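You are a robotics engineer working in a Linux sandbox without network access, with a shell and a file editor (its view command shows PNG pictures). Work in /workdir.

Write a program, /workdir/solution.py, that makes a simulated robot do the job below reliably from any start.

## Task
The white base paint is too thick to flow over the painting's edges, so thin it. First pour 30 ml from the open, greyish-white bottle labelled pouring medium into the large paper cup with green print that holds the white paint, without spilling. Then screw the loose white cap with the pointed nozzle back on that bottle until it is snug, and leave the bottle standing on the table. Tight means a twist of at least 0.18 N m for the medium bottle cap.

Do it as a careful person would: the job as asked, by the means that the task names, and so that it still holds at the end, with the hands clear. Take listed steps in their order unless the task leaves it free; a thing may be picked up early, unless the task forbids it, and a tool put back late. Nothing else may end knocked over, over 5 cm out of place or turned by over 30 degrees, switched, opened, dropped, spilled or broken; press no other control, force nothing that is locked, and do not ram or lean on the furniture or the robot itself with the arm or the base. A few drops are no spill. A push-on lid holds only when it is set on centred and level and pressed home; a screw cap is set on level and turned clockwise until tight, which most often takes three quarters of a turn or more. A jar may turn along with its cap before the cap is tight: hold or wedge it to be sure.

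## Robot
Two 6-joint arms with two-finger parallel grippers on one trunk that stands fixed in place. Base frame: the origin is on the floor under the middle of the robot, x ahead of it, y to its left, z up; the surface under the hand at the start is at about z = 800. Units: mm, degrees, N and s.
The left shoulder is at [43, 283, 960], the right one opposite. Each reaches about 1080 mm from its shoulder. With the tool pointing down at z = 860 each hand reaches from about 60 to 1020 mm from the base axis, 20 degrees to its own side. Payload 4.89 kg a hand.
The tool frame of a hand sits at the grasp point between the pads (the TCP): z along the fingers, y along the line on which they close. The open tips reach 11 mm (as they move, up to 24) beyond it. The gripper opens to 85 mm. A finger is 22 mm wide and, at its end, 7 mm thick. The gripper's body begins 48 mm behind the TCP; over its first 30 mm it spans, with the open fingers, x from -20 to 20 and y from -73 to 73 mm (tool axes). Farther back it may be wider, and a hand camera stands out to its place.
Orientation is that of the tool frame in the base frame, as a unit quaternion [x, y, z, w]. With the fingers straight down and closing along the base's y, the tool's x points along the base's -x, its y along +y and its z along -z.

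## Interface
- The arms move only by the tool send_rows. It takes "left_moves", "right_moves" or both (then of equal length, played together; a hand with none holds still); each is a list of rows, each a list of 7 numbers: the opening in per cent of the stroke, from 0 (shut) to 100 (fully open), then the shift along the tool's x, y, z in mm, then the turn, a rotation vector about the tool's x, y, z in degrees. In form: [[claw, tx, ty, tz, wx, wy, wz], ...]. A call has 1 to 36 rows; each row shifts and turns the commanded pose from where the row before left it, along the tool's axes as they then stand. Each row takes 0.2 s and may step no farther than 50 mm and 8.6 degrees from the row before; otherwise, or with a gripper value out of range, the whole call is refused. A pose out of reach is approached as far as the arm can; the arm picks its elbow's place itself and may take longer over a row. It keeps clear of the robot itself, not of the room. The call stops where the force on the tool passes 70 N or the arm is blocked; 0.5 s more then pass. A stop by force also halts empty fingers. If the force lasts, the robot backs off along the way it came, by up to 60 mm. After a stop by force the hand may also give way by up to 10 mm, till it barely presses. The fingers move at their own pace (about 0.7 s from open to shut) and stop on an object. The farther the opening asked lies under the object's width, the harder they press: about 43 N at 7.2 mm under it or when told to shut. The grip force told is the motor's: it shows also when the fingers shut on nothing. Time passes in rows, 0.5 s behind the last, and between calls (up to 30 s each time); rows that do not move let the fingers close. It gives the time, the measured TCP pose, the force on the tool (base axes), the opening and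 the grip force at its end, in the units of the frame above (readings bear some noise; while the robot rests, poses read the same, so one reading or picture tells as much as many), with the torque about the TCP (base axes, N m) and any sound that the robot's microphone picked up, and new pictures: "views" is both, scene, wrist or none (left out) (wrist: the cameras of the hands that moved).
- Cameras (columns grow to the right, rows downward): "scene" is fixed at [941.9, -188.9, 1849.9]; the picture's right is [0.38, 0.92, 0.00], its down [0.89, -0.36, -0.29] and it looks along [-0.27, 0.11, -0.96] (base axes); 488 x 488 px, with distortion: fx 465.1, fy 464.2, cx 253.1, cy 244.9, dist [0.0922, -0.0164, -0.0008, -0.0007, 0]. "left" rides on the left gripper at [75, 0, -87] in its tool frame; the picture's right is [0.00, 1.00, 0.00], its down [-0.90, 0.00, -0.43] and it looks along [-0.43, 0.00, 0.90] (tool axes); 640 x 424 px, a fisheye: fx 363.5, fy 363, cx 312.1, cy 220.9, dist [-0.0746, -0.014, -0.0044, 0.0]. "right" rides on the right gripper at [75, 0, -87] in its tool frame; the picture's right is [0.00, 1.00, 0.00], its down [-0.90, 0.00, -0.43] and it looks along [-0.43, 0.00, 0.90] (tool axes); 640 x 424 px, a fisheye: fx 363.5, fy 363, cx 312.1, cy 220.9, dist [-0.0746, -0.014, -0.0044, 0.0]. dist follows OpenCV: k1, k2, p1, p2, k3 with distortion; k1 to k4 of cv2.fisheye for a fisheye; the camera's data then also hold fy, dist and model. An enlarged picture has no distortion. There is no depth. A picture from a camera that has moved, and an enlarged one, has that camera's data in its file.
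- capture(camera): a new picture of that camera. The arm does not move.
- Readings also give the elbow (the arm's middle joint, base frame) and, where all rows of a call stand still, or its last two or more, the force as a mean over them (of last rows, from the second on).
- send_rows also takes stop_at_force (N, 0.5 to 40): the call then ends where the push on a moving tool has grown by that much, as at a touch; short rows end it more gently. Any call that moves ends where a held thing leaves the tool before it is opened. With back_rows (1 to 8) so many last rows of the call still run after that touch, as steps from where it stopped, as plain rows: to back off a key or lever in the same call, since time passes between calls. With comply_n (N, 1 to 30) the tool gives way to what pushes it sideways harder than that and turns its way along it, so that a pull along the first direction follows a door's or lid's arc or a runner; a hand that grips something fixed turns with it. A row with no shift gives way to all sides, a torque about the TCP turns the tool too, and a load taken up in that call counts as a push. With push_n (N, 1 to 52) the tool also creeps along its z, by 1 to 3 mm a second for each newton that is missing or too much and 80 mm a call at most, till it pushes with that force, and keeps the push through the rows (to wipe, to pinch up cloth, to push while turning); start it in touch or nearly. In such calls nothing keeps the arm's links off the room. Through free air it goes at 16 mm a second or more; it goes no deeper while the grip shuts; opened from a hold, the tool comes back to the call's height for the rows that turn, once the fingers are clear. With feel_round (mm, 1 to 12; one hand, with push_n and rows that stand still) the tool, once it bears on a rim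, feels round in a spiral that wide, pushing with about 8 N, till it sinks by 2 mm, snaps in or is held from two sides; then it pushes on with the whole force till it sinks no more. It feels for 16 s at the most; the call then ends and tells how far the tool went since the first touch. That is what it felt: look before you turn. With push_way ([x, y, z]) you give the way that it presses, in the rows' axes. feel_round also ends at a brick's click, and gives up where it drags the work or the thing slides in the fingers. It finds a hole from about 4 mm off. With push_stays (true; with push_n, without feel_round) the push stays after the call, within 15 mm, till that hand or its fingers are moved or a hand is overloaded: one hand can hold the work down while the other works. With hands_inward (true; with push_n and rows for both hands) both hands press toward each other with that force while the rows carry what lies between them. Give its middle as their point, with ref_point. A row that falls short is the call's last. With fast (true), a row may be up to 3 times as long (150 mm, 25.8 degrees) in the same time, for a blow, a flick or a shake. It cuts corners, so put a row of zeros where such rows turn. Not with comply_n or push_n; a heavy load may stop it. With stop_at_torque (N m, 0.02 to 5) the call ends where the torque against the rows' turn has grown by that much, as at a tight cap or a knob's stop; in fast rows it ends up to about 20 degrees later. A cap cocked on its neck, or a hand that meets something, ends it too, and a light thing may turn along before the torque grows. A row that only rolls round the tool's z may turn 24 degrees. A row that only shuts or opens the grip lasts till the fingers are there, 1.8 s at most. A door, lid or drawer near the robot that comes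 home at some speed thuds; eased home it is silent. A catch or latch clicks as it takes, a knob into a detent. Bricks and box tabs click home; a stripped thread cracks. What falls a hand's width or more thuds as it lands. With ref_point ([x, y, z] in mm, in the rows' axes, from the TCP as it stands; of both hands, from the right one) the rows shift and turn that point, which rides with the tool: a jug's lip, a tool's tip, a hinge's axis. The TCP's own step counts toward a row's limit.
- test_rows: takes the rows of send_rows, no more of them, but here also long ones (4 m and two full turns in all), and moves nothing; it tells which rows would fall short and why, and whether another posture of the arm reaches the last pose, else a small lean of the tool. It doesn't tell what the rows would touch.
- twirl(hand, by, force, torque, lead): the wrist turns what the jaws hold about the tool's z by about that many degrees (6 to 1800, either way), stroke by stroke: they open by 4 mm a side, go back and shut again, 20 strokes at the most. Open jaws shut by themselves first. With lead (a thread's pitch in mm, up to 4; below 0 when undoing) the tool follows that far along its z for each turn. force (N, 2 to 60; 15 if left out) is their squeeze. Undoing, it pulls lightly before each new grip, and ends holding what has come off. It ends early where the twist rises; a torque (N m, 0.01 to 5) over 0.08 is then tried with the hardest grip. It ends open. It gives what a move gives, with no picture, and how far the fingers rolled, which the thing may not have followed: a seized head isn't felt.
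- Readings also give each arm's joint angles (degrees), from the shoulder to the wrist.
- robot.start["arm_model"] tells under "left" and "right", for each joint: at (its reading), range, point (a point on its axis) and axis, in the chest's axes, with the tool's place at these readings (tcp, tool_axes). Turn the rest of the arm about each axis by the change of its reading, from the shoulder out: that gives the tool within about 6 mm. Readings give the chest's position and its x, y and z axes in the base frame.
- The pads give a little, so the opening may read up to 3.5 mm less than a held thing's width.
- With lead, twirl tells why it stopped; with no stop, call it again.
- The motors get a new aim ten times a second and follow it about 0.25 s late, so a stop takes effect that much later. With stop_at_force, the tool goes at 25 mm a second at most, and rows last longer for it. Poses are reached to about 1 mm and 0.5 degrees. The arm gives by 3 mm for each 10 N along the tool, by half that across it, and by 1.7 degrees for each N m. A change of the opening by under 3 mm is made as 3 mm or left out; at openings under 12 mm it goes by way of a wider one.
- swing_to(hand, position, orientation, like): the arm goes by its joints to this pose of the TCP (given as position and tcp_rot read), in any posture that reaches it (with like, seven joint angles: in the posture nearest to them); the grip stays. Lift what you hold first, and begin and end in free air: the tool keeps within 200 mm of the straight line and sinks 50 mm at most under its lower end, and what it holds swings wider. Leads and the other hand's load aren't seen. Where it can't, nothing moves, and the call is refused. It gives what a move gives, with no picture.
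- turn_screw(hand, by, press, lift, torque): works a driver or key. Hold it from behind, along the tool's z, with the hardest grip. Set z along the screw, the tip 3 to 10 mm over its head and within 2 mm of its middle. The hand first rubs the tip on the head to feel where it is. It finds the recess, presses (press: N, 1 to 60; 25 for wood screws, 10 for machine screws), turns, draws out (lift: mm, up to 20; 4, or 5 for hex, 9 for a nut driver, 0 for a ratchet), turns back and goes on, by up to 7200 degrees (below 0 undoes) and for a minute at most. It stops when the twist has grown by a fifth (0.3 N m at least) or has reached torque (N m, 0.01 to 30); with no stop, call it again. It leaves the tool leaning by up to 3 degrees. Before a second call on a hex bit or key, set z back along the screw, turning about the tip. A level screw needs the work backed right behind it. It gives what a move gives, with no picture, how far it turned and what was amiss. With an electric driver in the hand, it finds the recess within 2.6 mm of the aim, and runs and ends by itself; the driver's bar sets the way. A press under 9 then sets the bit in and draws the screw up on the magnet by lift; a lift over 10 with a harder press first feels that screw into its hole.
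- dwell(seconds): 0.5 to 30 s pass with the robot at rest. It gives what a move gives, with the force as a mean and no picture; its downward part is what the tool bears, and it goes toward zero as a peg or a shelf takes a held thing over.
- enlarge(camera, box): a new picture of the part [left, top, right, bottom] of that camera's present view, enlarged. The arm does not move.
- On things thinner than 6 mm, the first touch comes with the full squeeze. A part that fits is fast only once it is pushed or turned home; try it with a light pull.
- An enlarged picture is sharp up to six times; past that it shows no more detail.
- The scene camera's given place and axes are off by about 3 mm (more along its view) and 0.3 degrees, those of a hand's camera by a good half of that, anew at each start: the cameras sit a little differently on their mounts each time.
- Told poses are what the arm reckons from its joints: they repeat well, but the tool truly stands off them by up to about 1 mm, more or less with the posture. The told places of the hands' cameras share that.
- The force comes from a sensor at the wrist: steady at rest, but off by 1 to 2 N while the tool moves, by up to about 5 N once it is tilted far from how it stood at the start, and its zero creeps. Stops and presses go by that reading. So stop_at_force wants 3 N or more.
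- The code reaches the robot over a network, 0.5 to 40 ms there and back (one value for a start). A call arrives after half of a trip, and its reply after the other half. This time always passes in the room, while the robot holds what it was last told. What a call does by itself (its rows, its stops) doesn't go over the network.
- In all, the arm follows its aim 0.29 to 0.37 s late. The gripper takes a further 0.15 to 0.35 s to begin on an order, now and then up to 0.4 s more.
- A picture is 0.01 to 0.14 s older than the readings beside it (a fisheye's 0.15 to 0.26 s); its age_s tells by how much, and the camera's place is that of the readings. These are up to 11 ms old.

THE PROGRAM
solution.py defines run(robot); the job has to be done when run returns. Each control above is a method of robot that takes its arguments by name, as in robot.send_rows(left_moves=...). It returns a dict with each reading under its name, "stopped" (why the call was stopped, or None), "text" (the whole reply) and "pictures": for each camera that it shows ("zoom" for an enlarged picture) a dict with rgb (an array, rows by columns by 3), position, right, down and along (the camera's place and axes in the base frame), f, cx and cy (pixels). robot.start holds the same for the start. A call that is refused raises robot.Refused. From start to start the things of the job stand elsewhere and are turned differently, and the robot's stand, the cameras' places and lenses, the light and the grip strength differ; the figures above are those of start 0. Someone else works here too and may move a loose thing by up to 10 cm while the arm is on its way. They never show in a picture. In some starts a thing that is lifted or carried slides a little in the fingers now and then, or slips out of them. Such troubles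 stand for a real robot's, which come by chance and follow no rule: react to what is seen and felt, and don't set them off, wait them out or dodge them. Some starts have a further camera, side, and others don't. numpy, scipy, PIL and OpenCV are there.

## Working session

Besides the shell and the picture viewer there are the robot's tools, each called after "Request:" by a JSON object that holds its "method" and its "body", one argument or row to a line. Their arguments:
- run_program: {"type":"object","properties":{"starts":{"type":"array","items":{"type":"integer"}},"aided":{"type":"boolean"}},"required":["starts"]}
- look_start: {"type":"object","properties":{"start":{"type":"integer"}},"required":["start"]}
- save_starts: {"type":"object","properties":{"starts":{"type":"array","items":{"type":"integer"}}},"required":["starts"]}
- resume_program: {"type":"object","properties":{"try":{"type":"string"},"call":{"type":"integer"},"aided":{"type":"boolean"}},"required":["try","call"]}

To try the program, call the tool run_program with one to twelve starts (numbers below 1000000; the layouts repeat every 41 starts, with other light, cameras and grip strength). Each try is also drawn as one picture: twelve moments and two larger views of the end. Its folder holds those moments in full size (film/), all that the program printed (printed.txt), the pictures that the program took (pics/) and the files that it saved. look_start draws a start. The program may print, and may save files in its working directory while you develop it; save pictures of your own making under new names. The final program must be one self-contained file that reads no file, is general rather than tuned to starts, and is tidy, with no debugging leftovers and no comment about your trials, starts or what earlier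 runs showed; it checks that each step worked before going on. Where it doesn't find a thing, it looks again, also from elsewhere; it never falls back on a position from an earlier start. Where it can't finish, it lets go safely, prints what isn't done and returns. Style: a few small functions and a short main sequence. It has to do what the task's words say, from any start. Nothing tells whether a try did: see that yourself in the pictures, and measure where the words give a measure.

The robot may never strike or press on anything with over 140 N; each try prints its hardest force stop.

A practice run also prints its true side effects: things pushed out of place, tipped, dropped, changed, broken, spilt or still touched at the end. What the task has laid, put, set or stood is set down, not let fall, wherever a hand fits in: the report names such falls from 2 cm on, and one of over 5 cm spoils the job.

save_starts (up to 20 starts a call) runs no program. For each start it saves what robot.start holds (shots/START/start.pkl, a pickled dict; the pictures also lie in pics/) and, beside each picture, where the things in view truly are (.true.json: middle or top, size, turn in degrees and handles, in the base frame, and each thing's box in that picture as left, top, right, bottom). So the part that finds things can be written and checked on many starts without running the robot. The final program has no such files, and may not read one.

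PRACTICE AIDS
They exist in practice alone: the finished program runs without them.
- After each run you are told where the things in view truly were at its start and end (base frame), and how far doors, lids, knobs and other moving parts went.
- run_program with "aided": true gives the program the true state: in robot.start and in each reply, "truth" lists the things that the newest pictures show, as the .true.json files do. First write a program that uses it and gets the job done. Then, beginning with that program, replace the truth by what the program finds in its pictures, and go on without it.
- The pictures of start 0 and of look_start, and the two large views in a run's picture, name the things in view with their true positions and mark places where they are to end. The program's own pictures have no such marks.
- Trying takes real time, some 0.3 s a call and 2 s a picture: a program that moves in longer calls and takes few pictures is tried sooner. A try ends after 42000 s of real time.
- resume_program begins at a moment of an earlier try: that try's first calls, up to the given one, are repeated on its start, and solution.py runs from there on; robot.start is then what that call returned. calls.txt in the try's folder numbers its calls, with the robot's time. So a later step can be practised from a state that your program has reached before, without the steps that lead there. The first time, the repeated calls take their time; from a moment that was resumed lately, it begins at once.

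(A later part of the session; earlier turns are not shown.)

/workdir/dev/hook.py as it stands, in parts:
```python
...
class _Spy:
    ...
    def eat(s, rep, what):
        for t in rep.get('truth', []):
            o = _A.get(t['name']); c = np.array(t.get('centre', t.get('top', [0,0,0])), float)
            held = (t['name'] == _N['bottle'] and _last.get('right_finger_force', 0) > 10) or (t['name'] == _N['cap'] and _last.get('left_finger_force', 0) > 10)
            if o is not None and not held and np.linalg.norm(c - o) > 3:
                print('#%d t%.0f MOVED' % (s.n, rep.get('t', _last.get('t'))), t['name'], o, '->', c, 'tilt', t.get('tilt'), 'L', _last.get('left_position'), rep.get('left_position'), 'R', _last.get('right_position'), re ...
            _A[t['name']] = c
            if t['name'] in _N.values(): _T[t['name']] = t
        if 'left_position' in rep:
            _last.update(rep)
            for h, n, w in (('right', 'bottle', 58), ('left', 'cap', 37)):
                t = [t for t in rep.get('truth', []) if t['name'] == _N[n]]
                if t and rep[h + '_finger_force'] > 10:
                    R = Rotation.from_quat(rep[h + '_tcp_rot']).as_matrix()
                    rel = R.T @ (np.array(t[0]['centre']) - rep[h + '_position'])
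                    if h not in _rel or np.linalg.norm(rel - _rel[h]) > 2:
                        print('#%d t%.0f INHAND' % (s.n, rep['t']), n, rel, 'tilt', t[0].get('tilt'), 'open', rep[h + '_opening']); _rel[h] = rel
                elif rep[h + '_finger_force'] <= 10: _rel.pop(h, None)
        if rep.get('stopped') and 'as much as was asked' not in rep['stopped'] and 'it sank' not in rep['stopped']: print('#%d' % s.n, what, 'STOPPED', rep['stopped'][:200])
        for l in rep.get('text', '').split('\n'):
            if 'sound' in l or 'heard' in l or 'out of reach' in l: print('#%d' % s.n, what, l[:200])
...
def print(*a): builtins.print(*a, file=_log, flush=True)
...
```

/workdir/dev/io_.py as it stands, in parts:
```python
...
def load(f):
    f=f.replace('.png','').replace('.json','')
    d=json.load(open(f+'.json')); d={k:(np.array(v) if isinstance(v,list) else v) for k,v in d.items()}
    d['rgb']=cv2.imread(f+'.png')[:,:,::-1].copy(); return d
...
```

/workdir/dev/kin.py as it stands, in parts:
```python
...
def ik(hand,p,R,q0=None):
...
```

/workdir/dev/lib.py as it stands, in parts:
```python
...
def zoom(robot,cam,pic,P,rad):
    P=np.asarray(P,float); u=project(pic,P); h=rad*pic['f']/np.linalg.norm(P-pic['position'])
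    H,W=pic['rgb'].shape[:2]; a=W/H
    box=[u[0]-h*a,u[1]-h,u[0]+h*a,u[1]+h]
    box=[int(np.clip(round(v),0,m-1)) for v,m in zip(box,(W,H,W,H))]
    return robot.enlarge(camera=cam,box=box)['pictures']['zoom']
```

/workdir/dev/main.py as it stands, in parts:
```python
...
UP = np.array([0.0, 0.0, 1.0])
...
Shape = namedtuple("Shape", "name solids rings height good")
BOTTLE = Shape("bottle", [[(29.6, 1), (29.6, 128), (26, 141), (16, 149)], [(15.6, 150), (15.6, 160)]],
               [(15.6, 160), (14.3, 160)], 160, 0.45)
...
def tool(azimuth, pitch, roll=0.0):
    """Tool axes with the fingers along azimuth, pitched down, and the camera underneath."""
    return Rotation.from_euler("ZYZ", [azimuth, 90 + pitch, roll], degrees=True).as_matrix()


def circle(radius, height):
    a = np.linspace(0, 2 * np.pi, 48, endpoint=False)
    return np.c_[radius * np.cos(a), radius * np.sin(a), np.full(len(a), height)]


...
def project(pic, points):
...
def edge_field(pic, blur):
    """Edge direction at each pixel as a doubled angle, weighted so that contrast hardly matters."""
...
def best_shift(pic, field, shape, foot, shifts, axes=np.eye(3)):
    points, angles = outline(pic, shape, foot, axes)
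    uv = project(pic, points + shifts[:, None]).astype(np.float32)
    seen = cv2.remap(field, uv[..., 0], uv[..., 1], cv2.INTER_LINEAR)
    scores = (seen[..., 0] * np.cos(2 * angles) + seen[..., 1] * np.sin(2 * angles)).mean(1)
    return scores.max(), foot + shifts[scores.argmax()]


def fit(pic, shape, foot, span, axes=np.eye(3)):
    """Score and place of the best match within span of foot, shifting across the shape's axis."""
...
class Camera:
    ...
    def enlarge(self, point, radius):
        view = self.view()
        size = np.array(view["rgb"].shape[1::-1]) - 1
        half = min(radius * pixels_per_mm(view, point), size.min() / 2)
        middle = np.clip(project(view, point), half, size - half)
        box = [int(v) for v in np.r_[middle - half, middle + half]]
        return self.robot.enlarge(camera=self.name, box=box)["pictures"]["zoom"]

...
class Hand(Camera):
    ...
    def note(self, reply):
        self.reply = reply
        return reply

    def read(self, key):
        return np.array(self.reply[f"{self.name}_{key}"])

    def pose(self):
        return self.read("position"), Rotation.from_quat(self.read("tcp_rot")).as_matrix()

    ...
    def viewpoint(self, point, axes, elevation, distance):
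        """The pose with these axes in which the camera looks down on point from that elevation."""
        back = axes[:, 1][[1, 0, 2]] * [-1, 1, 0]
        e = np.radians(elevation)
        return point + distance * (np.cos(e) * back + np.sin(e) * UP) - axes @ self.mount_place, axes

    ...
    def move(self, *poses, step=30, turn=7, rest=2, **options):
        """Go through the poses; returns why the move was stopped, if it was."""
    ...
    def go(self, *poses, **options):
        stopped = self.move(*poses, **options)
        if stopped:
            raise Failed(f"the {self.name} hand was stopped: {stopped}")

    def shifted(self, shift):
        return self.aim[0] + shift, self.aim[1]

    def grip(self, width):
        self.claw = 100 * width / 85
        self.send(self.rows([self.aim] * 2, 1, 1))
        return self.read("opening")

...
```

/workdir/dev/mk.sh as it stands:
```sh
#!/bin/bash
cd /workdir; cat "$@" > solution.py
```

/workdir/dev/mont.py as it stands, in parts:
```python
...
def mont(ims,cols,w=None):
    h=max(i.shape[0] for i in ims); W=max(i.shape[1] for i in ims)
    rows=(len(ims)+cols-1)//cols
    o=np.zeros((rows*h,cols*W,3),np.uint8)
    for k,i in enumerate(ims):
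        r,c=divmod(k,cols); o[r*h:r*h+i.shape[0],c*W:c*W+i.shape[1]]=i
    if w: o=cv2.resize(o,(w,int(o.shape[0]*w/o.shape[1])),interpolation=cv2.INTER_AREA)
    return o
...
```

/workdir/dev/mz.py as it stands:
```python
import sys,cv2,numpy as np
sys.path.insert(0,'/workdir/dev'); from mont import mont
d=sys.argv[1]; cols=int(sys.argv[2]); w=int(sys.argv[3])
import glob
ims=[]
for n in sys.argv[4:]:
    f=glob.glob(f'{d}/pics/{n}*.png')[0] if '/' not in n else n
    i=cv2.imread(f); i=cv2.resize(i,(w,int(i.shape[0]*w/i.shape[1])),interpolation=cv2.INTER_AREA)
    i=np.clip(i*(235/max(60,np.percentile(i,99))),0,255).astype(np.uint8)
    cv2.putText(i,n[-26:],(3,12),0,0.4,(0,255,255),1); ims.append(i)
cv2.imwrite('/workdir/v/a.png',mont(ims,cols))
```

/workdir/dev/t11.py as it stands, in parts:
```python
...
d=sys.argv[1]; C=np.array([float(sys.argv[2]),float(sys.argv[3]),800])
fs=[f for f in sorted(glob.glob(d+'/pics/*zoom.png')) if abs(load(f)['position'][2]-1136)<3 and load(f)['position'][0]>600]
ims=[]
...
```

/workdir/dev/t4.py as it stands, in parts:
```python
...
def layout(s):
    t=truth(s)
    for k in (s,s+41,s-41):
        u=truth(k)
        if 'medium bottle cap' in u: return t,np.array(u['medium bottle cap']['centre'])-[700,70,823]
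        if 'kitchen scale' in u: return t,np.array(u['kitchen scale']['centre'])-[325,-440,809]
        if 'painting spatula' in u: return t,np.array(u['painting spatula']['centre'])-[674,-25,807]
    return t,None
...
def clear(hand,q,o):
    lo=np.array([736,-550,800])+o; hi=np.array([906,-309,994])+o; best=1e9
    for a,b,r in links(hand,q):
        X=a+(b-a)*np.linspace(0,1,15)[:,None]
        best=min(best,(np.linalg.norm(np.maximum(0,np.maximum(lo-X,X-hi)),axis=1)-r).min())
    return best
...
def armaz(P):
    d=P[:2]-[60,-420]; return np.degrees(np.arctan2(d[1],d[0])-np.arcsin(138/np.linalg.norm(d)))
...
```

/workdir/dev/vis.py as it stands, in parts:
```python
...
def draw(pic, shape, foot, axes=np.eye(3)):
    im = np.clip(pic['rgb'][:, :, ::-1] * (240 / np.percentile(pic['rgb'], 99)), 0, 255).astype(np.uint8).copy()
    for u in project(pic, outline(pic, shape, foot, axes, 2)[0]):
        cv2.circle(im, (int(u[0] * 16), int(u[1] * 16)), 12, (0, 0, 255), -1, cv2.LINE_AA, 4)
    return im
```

```bash
cd /workdir; cat > dev/e7.py <<'E'
def run(robot):
    np.set_printoptions(precision=1, suppress=True, linewidth=170)
    class H(Hand):
        def __init__(s, robot, name):
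            s.robot, s.name = robot, name; s.note(robot.start); s.aim = s.pose(); s.claw = 100*49/85
    r=robot.dwell(seconds=0.5); robot.start.update(r)
    right=H(robot,'right'); robot.capture(camera='right'); last=[None]
    def log(w):
        t=[t for t in right.reply['truth'] if t['name']=='pouring medium bottle'][0]; p,R=right.pose()
        rel=np.array(t['centre'])-p
        if last[0] is None or np.linalg.norm(rel-last[0])>1.5: print(w,'t',right.reply['t'],'z',p[2],rel,'tilt',t.get('tilt'),'open',right.read('opening'),'grip',right.read('finger_force'),'F',right.read('contact_force'),right.reply['stopped'])
        last[0]=rel
    right.note(robot.dwell(seconds=0.5)); log('start')
    for k in range(12):
        right.move(right.shifted(10*UP),rest=0); log('up%d'%k)
    for k in range(10):
        right.note(robot.dwell(seconds=1)); log('wait%d'%k)
    for k in range(12):
        right.move(right.shifted([-10,5,0]),rest=0); log('side%d'%k)
E
dev/mk.sh dev/main.py dev/e7.py
```

```text
(no output)
```

Request:
{"method": "resume_program", "body": {
  "try": "015_start10",
  "call": 32,
  "aided": true
}}

```text
start 10: the program ran to its end; ended at 57 s after 37 calls; force stops 0; side effects: medium is still touched; picture: runs/016_start10/film.png
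truly, at the start (base frame, mm): pouring medium bottle middle [1003.0, -33.0, 880.0], turned 23.0 degrees; large white paint cup middle [869.0, -101.0, 842.0], turned -90.0 degrees; pressure knob middle [769.0, -352.0, 968.0], turned to 120.0 degrees (shut 0.0, open 240.0); air hose middle [541.0, -266.0, 804.0]; airbrush middle [560.0, 209.0, 806.0], turned 82.0 degrees; compressor switch middle [783.0, -485.0, 893.0], turned to 14.0 degrees (shut 14.0, open -14.0); turquoise paint bottle cap middle [400.0, -580.0, 944.0], turned -68.0 degrees; crumpled paper towel middle [643.0, -121.0, 808.0]; air compressor middle [821.0, -430.0, 897.0], turned -90.0 degrees
truly, at the end (base frame, mm): pouring medium bottle middle [884.0, 27.0, 978.0], turned 21.0 degrees; large white paint cup middle [869.0, -101.0, 842.0], turned -90.0 degrees; first leg lock middle [927.0, 154.0, 877.0], turned to -0.0 degrees (shut 0.0, open 70.0); first tripod leg middle [952.0, 179.0, 901.0], slid to -0.0 (shut 0.0, open 180.0); offset spatula middle [934.0, 82.0, 807.0], turned 17.0 degrees; medium bottle cap middle [700.0, 70.0, 823.0], turned -90.0 degrees; stir stick middle [746.0, -105.0, 801.0], turned 2.0 degrees; plastic paint spreader middle [1072.0, 85.0, 805.0], turned 10.0 degrees; painting spatula middle [674.0, -25.0, 807.0], turned -9.0 degrees; crumpled paper towel middle [643.0, -121.0, 808.0]; camera tripod middle [1104.0, 333.0, 1111.0], turned -90.0 degrees; wet painting middle [768.0, 321.0, 826.0], turned -96.0 degrees; white paint bottle cap middle [1250.0, -70.0, 944.0], turned -66.0 degrees; pressure knob middle [769.0, -352.0, 968.0], turned to 120.0 degrees (shut 0.0, open 240.0); navy paint cup middle [632.0, 563.0, 827.0], turned -90.0 degrees; white paint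 bottle middle [1250.0, -70.0, 874.0], turned -66.0 degrees
truly, parts that move: pressure knob turns from 0 (shut) to 240 (open) degrees: 120 at the start, 120 to 120 on the way, 120 at the end; compressor switch turns from 14 (shut) to -14 (open) degrees: 14 at the start, 14 to 14 on the way, 14 at the end; first leg lock turns from 0 (shut) to 70 (open) degrees: -0 at the start, -0 to -0 on the way, -0 at the end; first tripod leg slides from 0 (shut) to 180 (open) mm: -0 at the start, -0 to -0 on the way, -0 at the end
start t 20.3 z 918.3 [  2.7  -0.4 -38.3] tilt 0 open 56.8 grip 22.2 F [-1.9  1.6  2.9] None
up1 t 22.2 z 938.5 [  4.6  -0.5 -58.5] tilt 0 open 57.6 grip 21.1 F [-2.4  2.   0.7] None
```

```bash
cd /workdir; python3 - <<'E'
s=open('dev/e7.py').read()
a=s.index("    for k in range(12):")
s=s[:a]+'''    for w in (45,35,0):
        right.grip(w); print(w,right.read('opening'),right.read('finger_force'))
    right.move(right.shifted(120*UP+[-28,-10,0]),step=15); log('up')
    for k in range(8):
        right.move(right.shifted([-60,25,0]),rest=0); log('side%d'%k)
'''
open('dev/e8.py','w').write(s)
E
dev/mk.sh dev/main.py dev/e8.py
```

```text
(no output)
```

Request:
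{"method": "resume_program", "body": {
  "try": "015_start10",
  "call": 32,
  "aided": true
}}

```text
start 10: the program ran to its end; ended at 37 s after 15 calls; force stops 0; side effects: medium is still touched; picture: runs/017_start10/film.png
truly, at the start (base frame, mm): pouring medium bottle middle [1003.0, -33.0, 880.0], turned 23.0 degrees; large white paint cup middle [869.0, -101.0, 842.0], turned -90.0 degrees; pressure knob middle [769.0, -352.0, 968.0], turned to 120.0 degrees (shut 0.0, open 240.0); air hose middle [541.0, -266.0, 804.0]; airbrush middle [560.0, 209.0, 806.0], turned 82.0 degrees; compressor switch middle [783.0, -485.0, 893.0], turned to 14.0 degrees (shut 14.0, open -14.0); turquoise paint bottle cap middle [400.0, -580.0, 944.0], turned -68.0 degrees; crumpled paper towel middle [643.0, -121.0, 808.0]; air compressor middle [821.0, -430.0, 897.0], turned -90.0 degrees
truly, at the end (base frame, mm): pouring medium bottle middle [499.0, 158.0, 963.0], turned 22.0 degrees; large white paint cup middle [869.0, -101.0, 842.0], turned -90.0 degrees; airbrush middle [560.0, 209.0, 806.0], turned 82.0 degrees; airbrush trigger middle [593.0, 215.0, 807.0], slid to -0.0 (shut 0.0, open 4.0); medium bottle cap middle [700.0, 70.0, 823.0], turned -90.0 degrees; painting spatula middle [674.0, -25.0, 807.0], turned -9.0 degrees; wet painting middle [768.0, 321.0, 826.0], turned -96.0 degrees; crumpled paper towel middle [643.0, -121.0, 808.0]; navy paint cup middle [632.0, 563.0, 827.0], turned -90.0 degrees; salmon paint cup middle [597.0, 650.0, 827.0], turned -90.0 degrees; stir stick middle [746.0, -105.0, 801.0], turned 2.0 degrees
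truly, parts that move: pressure knob turns from 0 (shut) to 240 (open) degrees: 120 at the start, 120 to 120 on the way, 120 at the end; compressor switch turns from 14 (shut) to -14 (open) degrees: 14 at the start, 14 to 14 on the way, 14 at the end; first leg lock turns from 0 (shut) to 70 (open) degrees: -0 at the start, -0 to -0 on the way, -0 at the end; first tripod leg slides from 0 (shut) to 180 (open) mm: -0 at the start, -0 to -0 on the way, -0 at the end; bleed valve slides from 0 (shut) to 4 (open) mm: -0 at the start, -0 to -0 on the way, -0 at the end; airbrush trigger slides from 0 (shut) to 4 (open) mm: -0 at the start, -0 to -0 on the way, -0 at the end
start t 20.3 z 918.3 [  2.7  -0.4 -38.3] tilt 0 open 56.8 grip 22.2 F [-1.9  1.6  2.9] None
45 56.8 22.4
35 56.8 22.1
0 56.8 22.4
up t 26.3 z 1037.5 [  7.6  -0.3 -62.5] tilt 0 open 56.8 grip 22.4 F [-2.1  2.9 -1.6] None
side3 t 31.4 z 1036.6 [  6.4   0.3 -66.6] tilt 1 open 56.8 grip 22.4 F [-1.7  2.5 -1.6] None
side4 t 33.4 z 1036.5 [  6.5   0.7 -72.5] tilt 1 open 54.5 grip 22.9 F [-1.7  2.4 -1.3] None
```

```bash
cd /workdir; cat dev/kin.py; cat dev/t4.py; python3 - <<'E'
import pickle
s=pickle.load(open('/workdir/shots/0/start.pkl','rb'))
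m=s['arm_model']['right']
print(m if not isinstance(m,dict) else {k:v for k,v in m.items()})
E
```

```text
import numpy as np,pickle,json,glob
from scipy.spatial.transform import Rotation as Rot
from scipy.optimize import least_squares
M=pickle.load(open('/workdir/shots/0/start.pkl','rb'))['arm_model']
def fk(hand,q,pts=False):
    m=M[hand]; R=np.eye(3); t=np.zeros(3); P=[]
    for i in range(7):
        p=np.array(m['point'][i]); P.append(R@p+t+[0,0,960])
        if i==2: continue
        r=Rot.from_rotvec(np.array(m['axis'][i])*np.radians(q[i]-m['at'][i])).as_matrix()
        t=R@(p-r@p)+t; R=R@r
    out=R@np.array(m['tcp'])+t+[0,0,960], R@np.array(m['tool_axes']).T
    return (*out,P) if pts else out
def ik(hand,p,R,q0=None):
    m=M[hand]; q0=np.array(m['at'] if q0 is None else q0,float); idx=[0,1,3,4,5,6]
    lo=np.array([m['range'][i][0] for i in idx]); hi=np.array([m['range'][i][1] for i in idx])
    def f(x):
        q=np.zeros(7); q[idx]=x; pp,RR=fk(hand,q)
        return np.r_[pp-p, 300*Rot.from_matrix(RR@R.T).as_rotvec()]
    s=least_squares(f,np.clip(q0[idx],lo+1e-3,hi-1e-3),bounds=(lo,hi))
    q=np.zeros(7); q[idx]=s.x
    return q,np.linalg.norm(s.fun)
def follow(hand,poses,q0=None,n=8):
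    q=np.array(M[hand]['at'] if q0 is None else q0,float); p0,R0=fk(hand,q); out=[]
    for p,R in poses:
        rv=Rot.from_matrix(R0.T@R).as_rotvec(); worst=0
        for k in range(1,n+1):
            q,e=ik(hand,p0+(p-p0)*k/n,R0@Rot.from_rotvec(rv*k/n).as_matrix(),q); worst=max(worst,e)
        p0,R0=p,R; out.append((q,worst))
    return out
def tool(az,pitch,roll=0):
    """z points along azimuth az, pitch degrees below level; roll 0: camera on top/far side, 180: under/near side"""
    a,b=np.radians([az,pitch])
    z=np.array([np.cos(a)*np.cos(b),np.sin(a)*np.cos(b),-np.sin(b)])
    x=np.array([np.cos(a)*np.sin(b),np.sin(a)*np.sin(b),np.cos(b)])
    return np.c_[x,np.cross(z,x),z]@Rot.from_euler('z',roll,degrees=True).as_matrix()
def truth(s):
    th={}
    for f in glob.glob(f'/workdir/shots/{s}/pics/*.true.json'):
        for t in json.load(open(f))['things']: th[t['name']]=t
    return th
import sys; sys.path.insert(0,'/workdir/dev')
from kin import *
np.set_printoptions(precision=0,suppress=True,linewidth=160)
UP=np.array([0,0,1.])
def layout(s):
    t=truth(s)
    for k in (s,s+41,s-41):
        u=truth(k)
        if 'medium bottle cap' in u: return t,np.array(u['medium bottle cap']['centre'])-[700,70,823]
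        if 'kitchen scale' in u: return t,np.array(u['kitchen scale']['centre'])-[325,-440,809]
        if 'painting spatula' in u: return t,np.array(u['painting spatula']['centre'])-[674,-25,807]
    return t,None
def links(hand,q):
    p,R,P=fk(hand,q,True)
    ax=(P[5]-P[4])/np.linalg.norm(P[5]-P[4])
    return [(P[3],P[4],42),(P[4]-ax*10,P[5]+ax*0,45),(P[5]-(P[6]-P[5])*.1,P[6],45),(P[6],p-R[:,2]*90,42)]
def clear(hand,q,o):
    lo=np.array([736,-550,800])+o; hi=np.array([906,-309,994])+o; best=1e9
    for a,b,r in links(hand,q):
        X=a+(b-a)*np.linspace(0,1,15)[:,None]
        best=min(best,(np.linalg.norm(np.maximum(0,np.maximum(lo-X,X-hi)),axis=1)-r).min())
    return best
def lowest(hand,q): return min(min(a[2],b[2])-r for a,b,r in links(hand,q))
def armaz(P):
    d=P[:2]-[60,-420]; return np.degrees(np.arctan2(d[1],d[0])-np.arcsin(138/np.linalg.norm(d)))
if __name__=='__main__':
  for s in range(41):
    t,o=layout(s); B=np.array(t['pouring medium bottle']['centre']); C=np.array(t['large white paint cup']['centre'])
    if o is None: print(s,'no offset'); continue
    out=[]
    for a in (40,45,50,55):
        q,e=ik('right',np.r_[B[:2],912],tool(armaz(B),a,180),[10,50,0,50,150,90,0])
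        out.append('a%d: el%3.0f e%2.0f cl%4.0f'%(a,q[3],e,clear('right',q,o)))
    print(s,o[:2],B[:2],' | '.join(out))
{'at': [2.65, -6.81, 0.0, 91.65, 84.87, 89.99, 2.65], 'range': [[-170.0, 170.0], [-95.0, 112.0], [0.0, 0.0], [2.0, 164.0], [-66.0, 273.0], [-170.0, 170.0], [-175.0, 175.0]], 'point': [[60.0, -420.0, 0.0], [53.6, -282.1, 0.0], [53.6, -282.1, 0.0], [9.4, -415.3, 422.0], [399.4, -397.3, 457.2], [393.5, -270.4, 457.2], [493.4, -265.8, 357.2]], 'axis': [[0.0, 0.0, 1.0], [-0.0462, 0.9989, 0.0], [0.0, 0.0, 0.0], [-0.0462, 0.9989, 0.0], [0.0462, -0.9989, 0.0], [-0.9989, -0.0462, -0.0004], [0.0004, 0.0003, -1.0]], 'slides': [False, False, False, False, False, False, False], 'tcp': [493.5, -265.7, 215.2], 'tool_axes': [[-1.0, 0.0001, -0.0004], [0.0001, 1.0, 0.0003], [0.0004, 0.0003, -1.0]]}
```

```bash
cd /workdir; ls runs/015_start7/pics/*.png | tail -16 | xargs -n1 basename | tr '\n' ' '; ls runs/015_start7/film | tr '\n' ' '; python3 - <<'E'
import pickle,numpy as np
for s in range(6,16):
    p=pickle.load(open(f'/workdir/shots/{s}/start.pkl','rb'))['pictures']
    print(s,{k:np.round(v['position']).astype(int).tolist() for k,v in p.items() if k in('scene','side')})
E
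python3 dev/mz.py . 2 700 $(ls runs/015_start12/pics/*_right.png | tail -1) $(ls runs/015_start12/pics/*_left.png | tail -1)
```

```text
025_zoom.png 026_zoom.png 029_zoom.png 032_zoom.png 044_zoom.png 048_zoom.png 055_zoom.png 056_zoom.png 060_zoom.png 061_right.png 062_left.png 066_zoom.png 074_zoom.png 076_zoom.png 085_zoom.png 086_zoom.png 00_0s.png 01_12s.png 02_28s.png 03_33s.png 04_47s.png 05_58s.png 06_72s.png 07_83s.png 08_96s.png 09_102s.png 10_139s.png 11_151s.png 6 {'scene': [70, -1384, 1288], 'side': [940, -91, 1824]}
7 {'scene': [-369, -1168, 1306], 'side': [977, -106, 2199]}
8 {'scene': [-251, 1718, 1384], 'side': [889, -38, 1839]}
9 {'scene': [883, 107, 1782]}
10 {'scene': [876, -9, 2212]}
11 {'scene': [1003, -323, 2150]}
12 {'scene': [936, 33, 1792]}
13 {'scene': [852, -17, 1857]}
14 {'scene': [-27, 2438, 1516], 'side': [929, -46, 1768]}
15 {'scene': [878, -102, 1830]}
```

View /workdir/v/a.png

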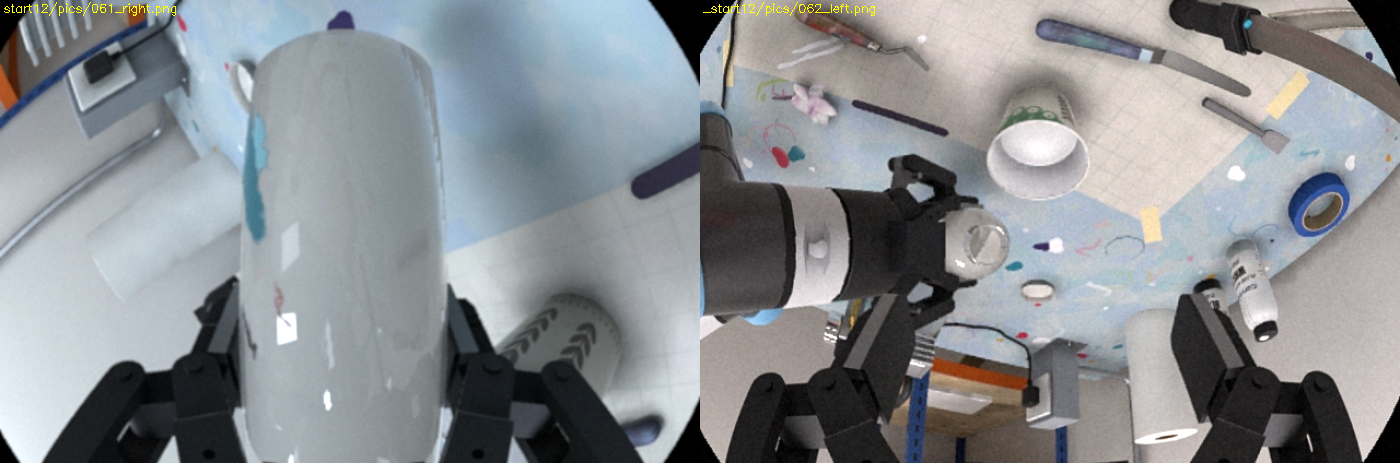

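```bash
cd /workdir; cat runs/015_start12/pics/061_right.json | tr -d ' \n' | cut -c1-500; echo; cat > dev/t15.py <<'E'
import sys,glob,re,time,pickle; sys.path.insert(0,'/workdir/dev')
from main import *; from io_ import *; from mont import mont; from dr import draw
np.set_printoptions(precision=1,suppress=True)
BODY = Shape("body", [[(29.0, 0.5), (29.6, 2), (29.6, 128)]], [], 128, 0.5)
def fit_hold(pic, p, axes):
    """Best (score, height, depth, pitch) of the hold"""
    field = edge_field(pic, 1.5)
    best=(0,70,0,25)
    for hs,ds,ps in ((np.arange(-15,50,2),np.arange(-12,13,1.5),np.arange(-20,21,2)),(np.arange(-4,4,.5),np.arange(-2,2.1,.5),np.arange(-2,2.1,.5))):
        _,h0,d0,p0=best; best=(0,)
        for pitch in p0+ps:
            B = axes @ tool(0,pitch).T
            foot = p + B @ [d0,0,-h0]
            sh=np.stack(np.meshgrid(ds,[-1.5,0,1.5],-hs),-1).reshape(-1,3)
            s,f=best_shift(pic,field,BODY,foot,sh@B.T,B)
            d,y,h=B.T@(f-p)
            if s>best[0]: best=(s,-h,d,pitch); keep=(f,B,y)
    return best,keep
ims=[]
for s in (6,7,8,9,11,12,13,14,15):
    f=sorted(glob.glob(f'runs/015_start{s}/pics/*_right.png'))[-1]; pic=load(f)
    st=pickle.load(open(f'shots/{s}/start.pkl','rb')); l=st['pictures']['right']; R0=Rotation.from_quat(st['right_tcp_rot']).as_matrix()
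    C0=np.c_[l['right'],l['down'],l['along']]; C=np.c_[pic['right'],pic['down'],pic['along']]
    R=C@C0.T@R0; p=pic['position']-R@R0.T@(np.array(l['position'])-st['right_position'])
    rel=[l for l in open(f'runs/015_start{s}/log.txt') if 'INHAND bottle' in l and int(l.split()[0][1:])<=53][-1]
    t=time.process_time(); b,(foot,B,y)=fit_hold(pic,p,R)
    print(s,np.array(b).round(2),'%.2f'%b[0],'y %.1f'%y,'centre',R.T@(foot+80*B[:,2]-p),'true',rel.strip()[8:],'%.1fs'%(time.process_time()-t))
    ims.append(cv2.resize(draw(pic,BODY,foot,B)[:,120:520],(300,318),interpolation=cv2.INTER_AREA))
cv2.imwrite('v/a.png',mont(ims,5))
E
python3 dev/t15.py
```

```text
{"position":[737.9,-151.7,938.5],"right":[-0.3109,0.5782,-0.7543],"down":[0.2181,0.8159,0.5356],"along":[0.9251,0.002,-0.3797],"f":363.5,"cx":312.1,"cy":220.9,"fy":363.0,"dist":[-0.0746,-0.014,-0.0044,0.0],"model":"fisheye","age_s":0.183}

6 [ 1.  69.5  4.5 26. ] 0.98 y -0.0 centre [-11.4   0.   -0.6] true INHAND bottle [-8.9  0.3 -3.4] tilt 0 open 57.5 0.3s
7 [ 0.8 92.  -4.  29. ] 0.83 y 1.5 centre [12.4  1.5  2.3] true INHAND bottle [13.2  0.5  2.8] tilt 3 open 56.2 0.3s
8 [ 0.9 73.   6.5 24.5] 0.92 y -1.5 centre [-9.1 -1.5  3. ] true INHAND bottle [-11.3  -0.3   1.4] tilt 0 open 58.0 0.3s
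9 [ 1.  69.5 -1.5 25.5] 1.01 y -0.0 centre [-8.8  0.  -5.9] true INHAND bottle [-9.7  1.  -5.9] tilt 58 open 56.8 0.3s
11 [ 0.7 71.5  4.5 27. ] 0.66 y -1.5 centre [-9.6 -1.5  0.1] true INHAND bottle [-10.1   0.9  -2. ] tilt 0 open 58.1 0.4s
12 [ 1.1 84.5 -1.  33.5] 1.07 y 0.0 centre [4.3 0.  1.7] true INHAND bottle [ 6.1  0.2 -1.3] tilt 8 open 55.9 0.4s
13 [ 0.9 74.   8.  28. ] 0.89 y -1.5 centre [-9.  -1.5  4.3] true INHAND bottle [-9.4 -0.3 -1.8] tilt 0 open 57.5 0.4s
14 [ 0.9 71.5  2.5 25.5] 0.86 y 0.0 centre [-8.8 -0.  -1.4] true INHAND bottle [-10.2   1.1  -1.9] tilt 0 open 56.7 0.4s
15 [ 0.9 71.5  4.5 25. ] 0.90 y -1.5 centre [-9.6 -1.5  0.5] true INHAND bottle [-9.8 -0.2 -2.4] tilt 0 open 57.2 0.4s
```

View /workdir/v/a.png

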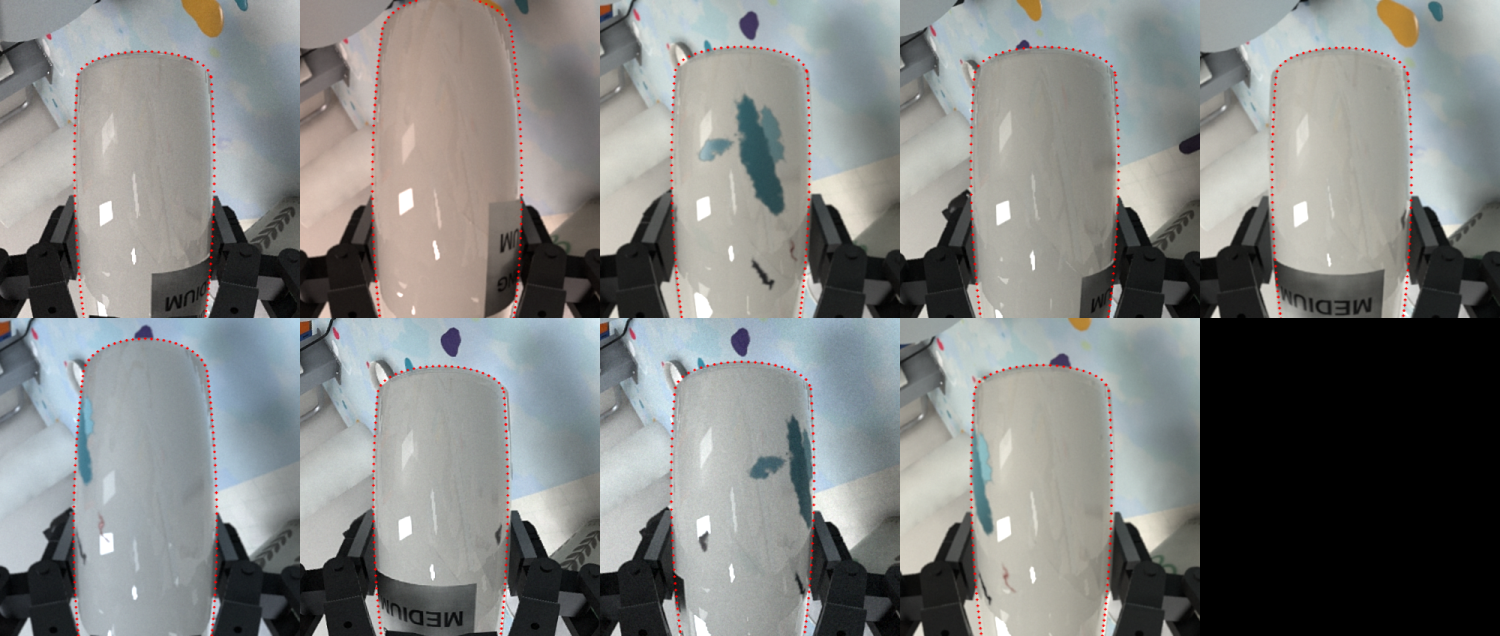

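```bash
cd /workdir; cat > dev/e9.py <<'E'
def run(robot):
    left,right=Hand(robot,'left'),Hand(robot,'right')
    right.go((np.array([600.,-250,1050]),tool(0,90)))
    right.grip(58)
    P=np.array([560.,-250,1140])
    left.go(left.viewpoint(P,tool(-90,35),0,450))
    pic=left.enlarge(P,150)
    im=pic['rgb'][:,:,::-1].copy(); im=np.clip((im/255.)**.5*280,0,255).astype(np.uint8)
    p,R=right.pose()
    for x in range(-60,121,20):
        for z in range(-200,21,20):
            u=project(pic,p+R@[x,0,z]); cv2.circle(im,(int(u[0]),int(u[1])),2,(0,0,255) if x and z else (0,255,0),-1)
    u=project(pic,p+R@[75,0,-87]); cv2.circle(im,(int(u[0]),int(u[1])),4,(255,0,0),-1)
    cv2.imwrite('side.png',im)
E
dev/mk.sh dev/main.py dev/e9.py
```

```text
(no output)
```

Request:
{"method": "run_program", "body": {
  "starts": [0],
  "aided": true
}}

```text
start 0: the program ran to its end; ended at 8 s after 4 calls; force stops 0; side effects: none; picture: runs/018_start0/film.png
truly, at the start (base frame, mm): pouring medium bottle middle [1010.0, -51.0, 880.0], turned 65.0 degrees; large white paint cup middle [863.0, 6.0, 842.0], turned 179.0 degrees; turquoise paint bottle cap middle [450.0, -530.0, 944.0], turned -68.0 degrees; airbrush middle [610.0, 259.0, 806.0], turned 82.0 degrees; yellow paint bottle cap middle [340.0, -530.0, 944.0], turned -89.0 degrees; air hose middle [591.0, -215.0, 804.0]; pressure knob middle [819.0, -302.0, 968.0], turned to 120.0 degrees (shut 0.0, open 240.0); small empty cup middle [300.0, -260.0, 827.0], turned -90.0 degrees; kitchen scale middle [375.0, -390.0, 809.0], turned -90.0 degrees; turquoise paint bottle middle [450.0, -530.0, 874.0], turned -68.0 degrees; medium bottle cap middle [750.0, 120.0, 823.0], turned -90.0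 degrees; yellow paint bottle middle [340.0, -530.0, 874.0], turned -89.0 degrees; painting spatula middle [724.0, 25.0, 807.0], turned -9.0 degrees; kitchen scale tare button middle [289.0, -445.0, 819.0], slid to -0.0 (shut 0.0, open 2.0)
truly, at the end (base frame, mm): pouring medium bottle middle [1010.0, -51.0, 880.0], turned 65.0 degrees; large white paint cup middle [863.0, 6.0, 842.0], turned 179.0 degrees; pressure knob middle [819.0, -302.0, 968.0], turned to 120.0 degrees (shut 0.0, open 240.0); air hose middle [591.0, -215.0, 804.0]; bleed valve middle [819.0, -302.0, 864.0], slid to -0.0 (shut 0.0, open 4.0); crumpled paper towel middle [693.0, -71.0, 808.0]; turquoise paint bottle cap middle [450.0, -530.0, 944.0], turned -68.0 degrees; compressor switch middle [833.0, -435.0, 893.0], turned to 14.0 degrees (shut 14.0, open -14.0); kitchen scale middle [375.0, -390.0, 809.0], turned -90.0 degrees; air compressor middle [871.0, -379.0, 897.0], turned -90.0 degrees; turquoise paint bottle middle [450.0, -530.0, 874.0], turned -68.0 degrees; stir stick middle [796.0, -55.0, 801.0], turned 2.0 degrees; painting spatula middle [724.0, 25.0, 807.0], turned -9.0 degrees; small empty cup middle [300.0, -260.0, 827.0], turned -90.0 degrees; medium bottle cap middle [750.0, 120.0, 823.0], turned -90.0 degrees; airbrush middle [610.0, 259.0, 806.0], turned 82.0 degrees
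truly, parts that move: pressure knob turns from 0 (shut) to 240 (open) degrees: 120 at the start, 120 to 120 on the way, 120 at the end; kitchen scale tare button slides from 0 (shut) to 2 (open) mm: -0 at the start, -0 to -0 on the way, -0 at the end; compressor switch turns from 14 (shut) to -14 (open) degrees: 14 at the start, 14 to 14 on the way, 14 at the end; bleed valve slides from 0 (shut) to 4 (open) mm: -0 at the start, -0 to -0 on the way, -0 at the end
```

View /workdir/runs/018_start0/side.png

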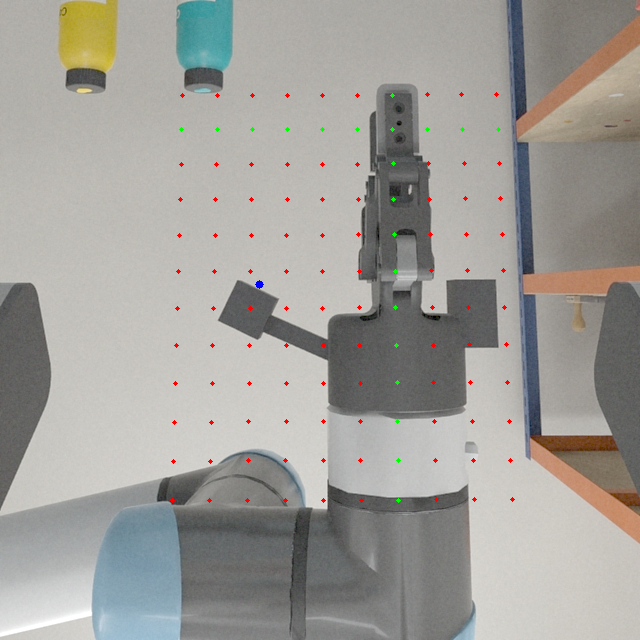

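```bash
cd /workdir; cat > dev/t16.py <<'E'
import sys; sys.path.insert(0,'/workdir/dev')
from t4 import *
for s in range(41):
    t,o=layout(s); B=np.array(t['pouring medium bottle']['centre']); C=np.array(t['large white paint cup']['centre'])
    if o is None: o=np.array([0,0,0])
    out=[]
    for sw,a in ((-18,48),(-10,47),(-5,45),(0,42),(0,39),(0,36)):
        h=93-85*np.sin(np.radians(a))+86*np.cos(np.radians(a)); R=tool(armaz(B)+sw,a,180); ah=R[:,2]*[1,1,0]/np.cos(np.radians(a))
        q,e=ik('right',np.r_[B[:2],800+h]+4*ah,R,[10,50,0,50,150,90,0])
        if e<1:
            q,e=ik('right',np.r_[B[:2],800+h]-3*ah,R,q); q2,e=ik('right',np.r_[B[:2],800+h]-75*R[:,2],R,q)
            out.append('sw%d p%d h%.0f el%3.0f cl%3.0f/%3.0f'%(sw,a,h,q[3],clear('right',q,o),clear('right',q2,o)))
    print(s,B[:2],' | '.join(out[:2]))
E
python3 dev/t16.py
```

```text
0 [1010.  -51.] sw-18 p48 h87 el 31 cl 23/ 53 | sw-10 p47 h89 el 36 cl  1/ 33
1 [ 978. -129.] sw-18 p48 h87 el 53 cl 59/ 83 | sw-10 p47 h89 el 56 cl 38/ 59
2 [1001.  -95.] sw-18 p48 h87 el 41 cl 37/ 63 | sw-10 p47 h89 el 45 cl 16/ 39
3 [990. -41.] sw-18 p48 h87 el 38 cl 29/ 56 | sw-10 p47 h89 el 42 cl  8/ 33
4 [1005.  -54.] sw-18 p48 h87 el 34 cl 63/ 90 | sw-10 p47 h89 el 38 cl 46/ 63
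5 [955. -13.] sw-18 p48 h87 el 46 cl100/116 | sw-10 p47 h89 el 50 cl 79/ 89
6 [984. -20.] sw-18 p48 h87 el 37 cl 42/ 68 | sw-10 p47 h89 el 41 cl 25/ 43
7 [1008.  -38.] sw-18 p48 h87 el 29 cl 71/101 | sw-10 p47 h89 el 35 cl 55/ 74
8 [954. -86.] sw-18 p48 h87 el 56 cl 42/ 70 | sw-10 p47 h89 el 59 cl 21/ 48
9 [924. -29.] sw-18 p48 h87 el 57 cl 36/ 69 | sw-10 p47 h89 el 60 cl 15/ 51
10 [1003.  -33.] sw-18 p48 h87 el 31 cl 76/104 | sw-10 p47 h89 el 36 cl 59/ 77
11 [1000. -142.] sw-18 p48 h87 el 47 cl 50/ 75 | sw-10 p47 h89 el 51 cl 29/ 50
12 [998. -40.] sw-18 p48 h87 el 34 cl 73/ 99 | sw-10 p47 h89 el 39 cl 56/ 72
13 [978. -18.] sw-18 p48 h87 el 39 cl 91/113 | sw-10 p47 h89 el 43 cl 73/ 86
14 [973. -57.] sw-18 p48 h87 el 46 cl 66/ 86 | sw-10 p47 h89 el 50 cl 44/ 60
15 [979. -53.] sw-18 p48 h87 el 44 cl 69/ 89 | sw-10 p47 h89 el 48 cl 48/ 63
16 [1008. -132.] sw-18 p48 h87 el 43 cl 58/ 82 | sw-10 p47 h89 el 47 cl 37/ 57
17 [970. -57.] sw-18 p48 h87 el 47 cl 66/ 86 | sw-10 p47 h89 el 51 cl 44/ 60
18 [1004.  -99.] sw-18 p48 h87 el 41 cl 82/104 | sw-10 p47 h89 el 45 cl 62/ 77
19 [977. -60.] sw-18 p48 h87 el 45 cl 64/ 84 | sw-10 p47 h89 el 49 cl 42/ 58
20 [1005.  -42.] sw-18 p48 h87 el 31 cl 70/ 98 | sw-10 p47 h89 el 37 cl 53/ 71
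21 [957. -37.] sw-18 p48 h87 el 49 cl 32/ 58 | sw-10 p47 h89 el 52 cl 10/ 36
22 [989. -61.] sw-18 p48 h87 el 41 cl 62/ 84 | sw-10 p47 h89 el 45 cl 42/ 58
23 [990. -80.] sw-18 p48 h87 el 44 cl 49/ 72 | sw-10 p47 h89 el 47 cl 27/ 47
24 [1000.  -71.] sw-18 p48 h87 el 39 cl 54/ 78 | sw-10 p47 h89 el 43 cl 35/ 53
25 [957. -48.] sw-18 p48 h87 el 50 cl 73/ 92 | sw-10 p47 h89 el 54 cl 51/ 67
26 [1005.  -69.] sw-18 p48 h87 el 36 cl 54/ 80 | sw-10 p47 h89 el 41 cl 36/ 54
27 [ 991. -135.] sw-18 p48 h87 el 49 cl 55/ 79 | sw-10 p47 h89 el 53 cl 34/ 54
28 [ 984. -137.] sw-18 p48 h87 el 52 cl  4/ 40 | sw-10 p47 h89 el 55 cl-18/ 22
29 [934.  16.] sw-18 p48 h87 el 48 cl 73/ 92 | sw-10 p47 h89 el 52 cl 51/ 68
30 [998. -27.] sw-18 p48 h87 el 32 cl 81/108 | sw-10 p47 h89 el 37 cl 64/ 81
31 [1016.  -93.] sw-18 p48 h87 el 35 cl 39/ 66 | sw-10 p47 h89 el 40 cl 18/ 44
32 [986. -28.] sw-18 p48 h87 el 37 cl 83/107 | sw-10 p47 h89 el 42 cl 66/ 79
33 [986. -33.] sw-18 p48 h87 el 38 cl 35/ 60 | sw-10 p47 h89 el 42 cl 15/ 36
34 [948. -30.] sw-18 p48 h87 el 51 cl 87/105 | sw-10 p47 h89 el 54 cl 65/ 79
35 [1006.  -77.] sw-18 p48 h87 el 37 cl 49/ 75 | sw-10 p47 h89 el 41 cl 30/ 49
36 [1057.  -84.] sw-10 p47 h89 el 15 cl 25/ 47 | sw-5 p45 h94 el 22 cl 12/ 30
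37 [980. -85.] sw-18 p48 h87 el 48 cl 44/ 69 | sw-10 p47 h89 el 51 cl 23/ 44
38 [982. -80.] sw-18 p48 h87 el 46 cl 48/ 72 | sw-10 p47 h89 el 50 cl 27/ 47
39 [1006.  -20.] sw-18 p48 h87 el 26 cl 37/ 70 | sw-10 p47 h89 el 32 cl 20/ 44
40 [1028.   32.] sw0 p42 h100 el 14 cl 36/ 37 | sw0 p39 h106 el 19 cl 35/ 31
```

```bash
cd /workdir; cat > dev/sc.py <<'E'
import sys,re,glob,numpy as np,collections
S=collections.defaultdict(list)
for pat in sys.argv[1:]:
  for f in glob.glob(f'/workdir/runs/{pat}_start*/log.txt'):
    for l in open(f):
        m=re.match(r'#\d+ fit (\w+) s (\S+) at \[(.*?)\] moved \d+ err (\[.*?\]|None) cam z (\d+)',l)
        if not m or m[4]=='None': continue
        e=np.linalg.norm([float(x) for x in m[4][1:-1].split()]); z=int(m[5])
        cam='top' if z>1700 else 'hand'
        if m[1]=='cap' and float(m[3].split()[2])>900: cam='held'
        S[(m[1],cam,'true' if e<14 else 'false')].append((float(m[2]),e,f.split('/')[3]))
for k in sorted(S):
    v=sorted(S[k]); v=v if k[2]=='true' else v[::-1]
    print(k,len(v),[(a,c[4:]) for a,b,c in v[:3]],'median %.2f'%v[len(v)//2][0], 'err max %.1f'%max(b for a,b,c in v) if k[2]=='true' else '')
E
python3 dev/sc.py 011 015; python3 - <<'E'
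import json
for t in json.load(open('/workdir/shots/0/pics/000_scene.true.json'))['things']:
    if 'medium' in t['name'] or 'large white' in t['name']: print(t)
E
```

```text
('bottle', 'hand', 'false') 10 [(0.3, 'start7'), (0.3, 'start6'), (0.29, 'start7')] median 0.24 
('bottle', 'hand', 'true') 54 [(0.6, 'start9'), (0.68, 'start6'), (0.68, 'start13')] median 0.85 err max 10.5
('bottle', 'top', 'false') 32 [(0.72, 'start14'), (0.7, 'start8'), (0.69, 'start8')] median 0.51 
('bottle', 'top', 'true') 14 [(0.8, 'start6'), (0.83, 'start13'), (0.93, 'start8')] median 1.01 err max 10.0
('cap', 'hand', 'true') 26 [(0.86, 'start8'), (0.86, 'start4'), (0.89, 'start15')] median 1.26 err max 3.5
('cap', 'held', 'true') 13 [(0.57, 'start9'), (0.6, 'start6'), (0.62, 'start2')] median 0.73 err max 4.2
('cap', 'top', 'false') 21 [(0.78, 'start9'), (0.77, 'start14'), (0.75, 'start12')] median 0.54 
('cap', 'top', 'true') 12 [(1.36, 'start6'), (1.38, 'start6'), (1.43, 'start7')] median 1.55 err max 7.4
('cup', 'hand', 'true') 26 [(0.84, 'start8'), (0.86, 'start13'), (0.87, 'start3')] median 1.11 err max 4.0
('cup', 'top', 'false') 30 [(0.42, 'start9'), (0.41, 'start11'), (0.37, 'start12')] median 0.28 
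('cup', 'top', 'true') 16 [(0.85, 'start6'), (0.85, 'start6'), (1.0, 'start7')] median 1.25 err max 9.8
('neck', 'hand', 'true') 13 [(0.54, 'start8'), (0.62, 'start5'), (0.62, 'start12')] median 0.74 err max 3.6
{'name': 'pouring medium bottle', 'centre': [1010.0, -51.0, 880.0], 'size': [60.0, 60.0, 160.0], 'yaw': 65.0, 'tilt': 0, 'foot_top_z': [800.0, 960.0], 'box': [313, 374, 353, 408]}
{'name': 'large white paint cup', 'centre': [863.0, 6.0, 842.0], 'size': [83.0, 81.0, 84.0], 'yaw': 179.0, 'tilt': 0, 'foot_top_z': [800.0, 884.0], 'box': [306, 290, 348, 331]}
{'name': 'medium bottle cap', 'centre': [750.0, 120.0, 823.0], 'size': [37.0, 37.0, 47.0], 'yaw': -90.0, 'tilt': 0, 'foot_top_z': [800.0, 847.0], 'box': [338, 243, 355, 260]}
```

```bash
cd /workdir; cat > dev/t17.py <<'E'
import sys,glob,re; sys.path.insert(0,'/workdir/dev')
from main import *; from io_ import *
body=[(29.6, 1), (29.6, 128), (26, 141), (16, 149)]; neck=[(15.6, 150), (15.6, 160)]
b2=[(29.2, 1), (29.2, 128), (25.6, 141), (16, 149)]; b3=[(30, 1), (30, 128), (26.4, 141), (16, 149)]
alts={'cur':BOTTLE,'1ring':BOTTLE._replace(rings=[(14.3,160)]),'0ring':BOTTLE._replace(rings=[]),'body':BOTTLE._replace(rings=[],solids=[body]),'r29.2':BOTTLE._replace(rings=[],solids=[b2,neck]),'r30':BOTTLE._replace(rings=[],solids=[b3,neck])}
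res={k:[] for k in alts}
for s in range(6,16):
    d=f'runs/015_start{s}'; fs=sorted(glob.glob(d+'/pics/*zoom.png'))
    L=[re.match(r'#(\d+) fit (\w+) s (\S+) at \[(.*?)\] moved \d+ err (\[.*?\]|None) cam z (\d+)',l) for l in open(d+'/log.txt')]
    L=[m for m in L if m]; calls=[int(l.split()[0]) for l in open(d+'/calls.txt') if l.strip().endswith('enlarge')]
    for m in L:
        if m[2]!='bottle' or m[5]=='None': continue
        pic=load(fs[calls.index(int(m[1]))]); foot=np.array(m[4].split(),float); e=np.array(m[5][1:-1].split(),float)
        for k,sh in alts.items():
            sc,f=fit(pic,sh,foot,9); res[k].append((int(m[6])>1700,np.linalg.norm(e)<14,sc,np.linalg.norm(e+(f-foot)[:2])))
for k,v in res.items():
    v=np.array(v); T=v[(v[:,0]==1)&(v[:,1]==1)]; F=v[(v[:,0]==1)&(v[:,1]==0)]; H=v[v[:,0]==0]
    print(k,'top true',np.sort(T[:,2])[:3].round(2),'false',np.sort(F[:,2])[-3:].round(2),'hand',np.sort(H[:,2])[:3].round(2),'med %.2f'%np.median(H[:,2]),'err',np.sort(H[:,3])[-3:].round(1),'%.1f'%H[:,3].mean())
E
python3 dev/t17.py
```

```text
cur top true [0.8  0.83 0.93] false [0.69 0.7  0.72] hand [0.6  0.68 0.68] med 0.84 err [ 5.2  5.9 10.5] 2.8
1ring top true [0.86 0.93 0.99] false [0.67 0.73 0.86] hand [0.61 0.64 0.65] med 0.86 err [5.5 5.6 6. ] 2.6
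0ring top true [0.86 0.87 0.94] false [0.91 0.95 1.13] hand [0.49 0.58 0.6 ] med 0.91 err [5.9 6.  6.3] 2.8
body top true [0.87 0.95 0.95] false [1.42 1.43 1.71] hand [0.56 0.65 0.66] med 0.99 err [5.2 5.9 6.4] 2.6
r29.2 top true [0.87 0.93 0.94] false [0.84 0.86 1.  ] hand [0.53 0.63 0.64] med 0.88 err [6.7 8.8 9.3] 3.5
r30 top true [0.77 0.83 0.89] false [0.91 1.07 1.14] hand [0.58 0.59 0.6 ] med 0.87 err [5.3 5.3 5.9] 2.5
```

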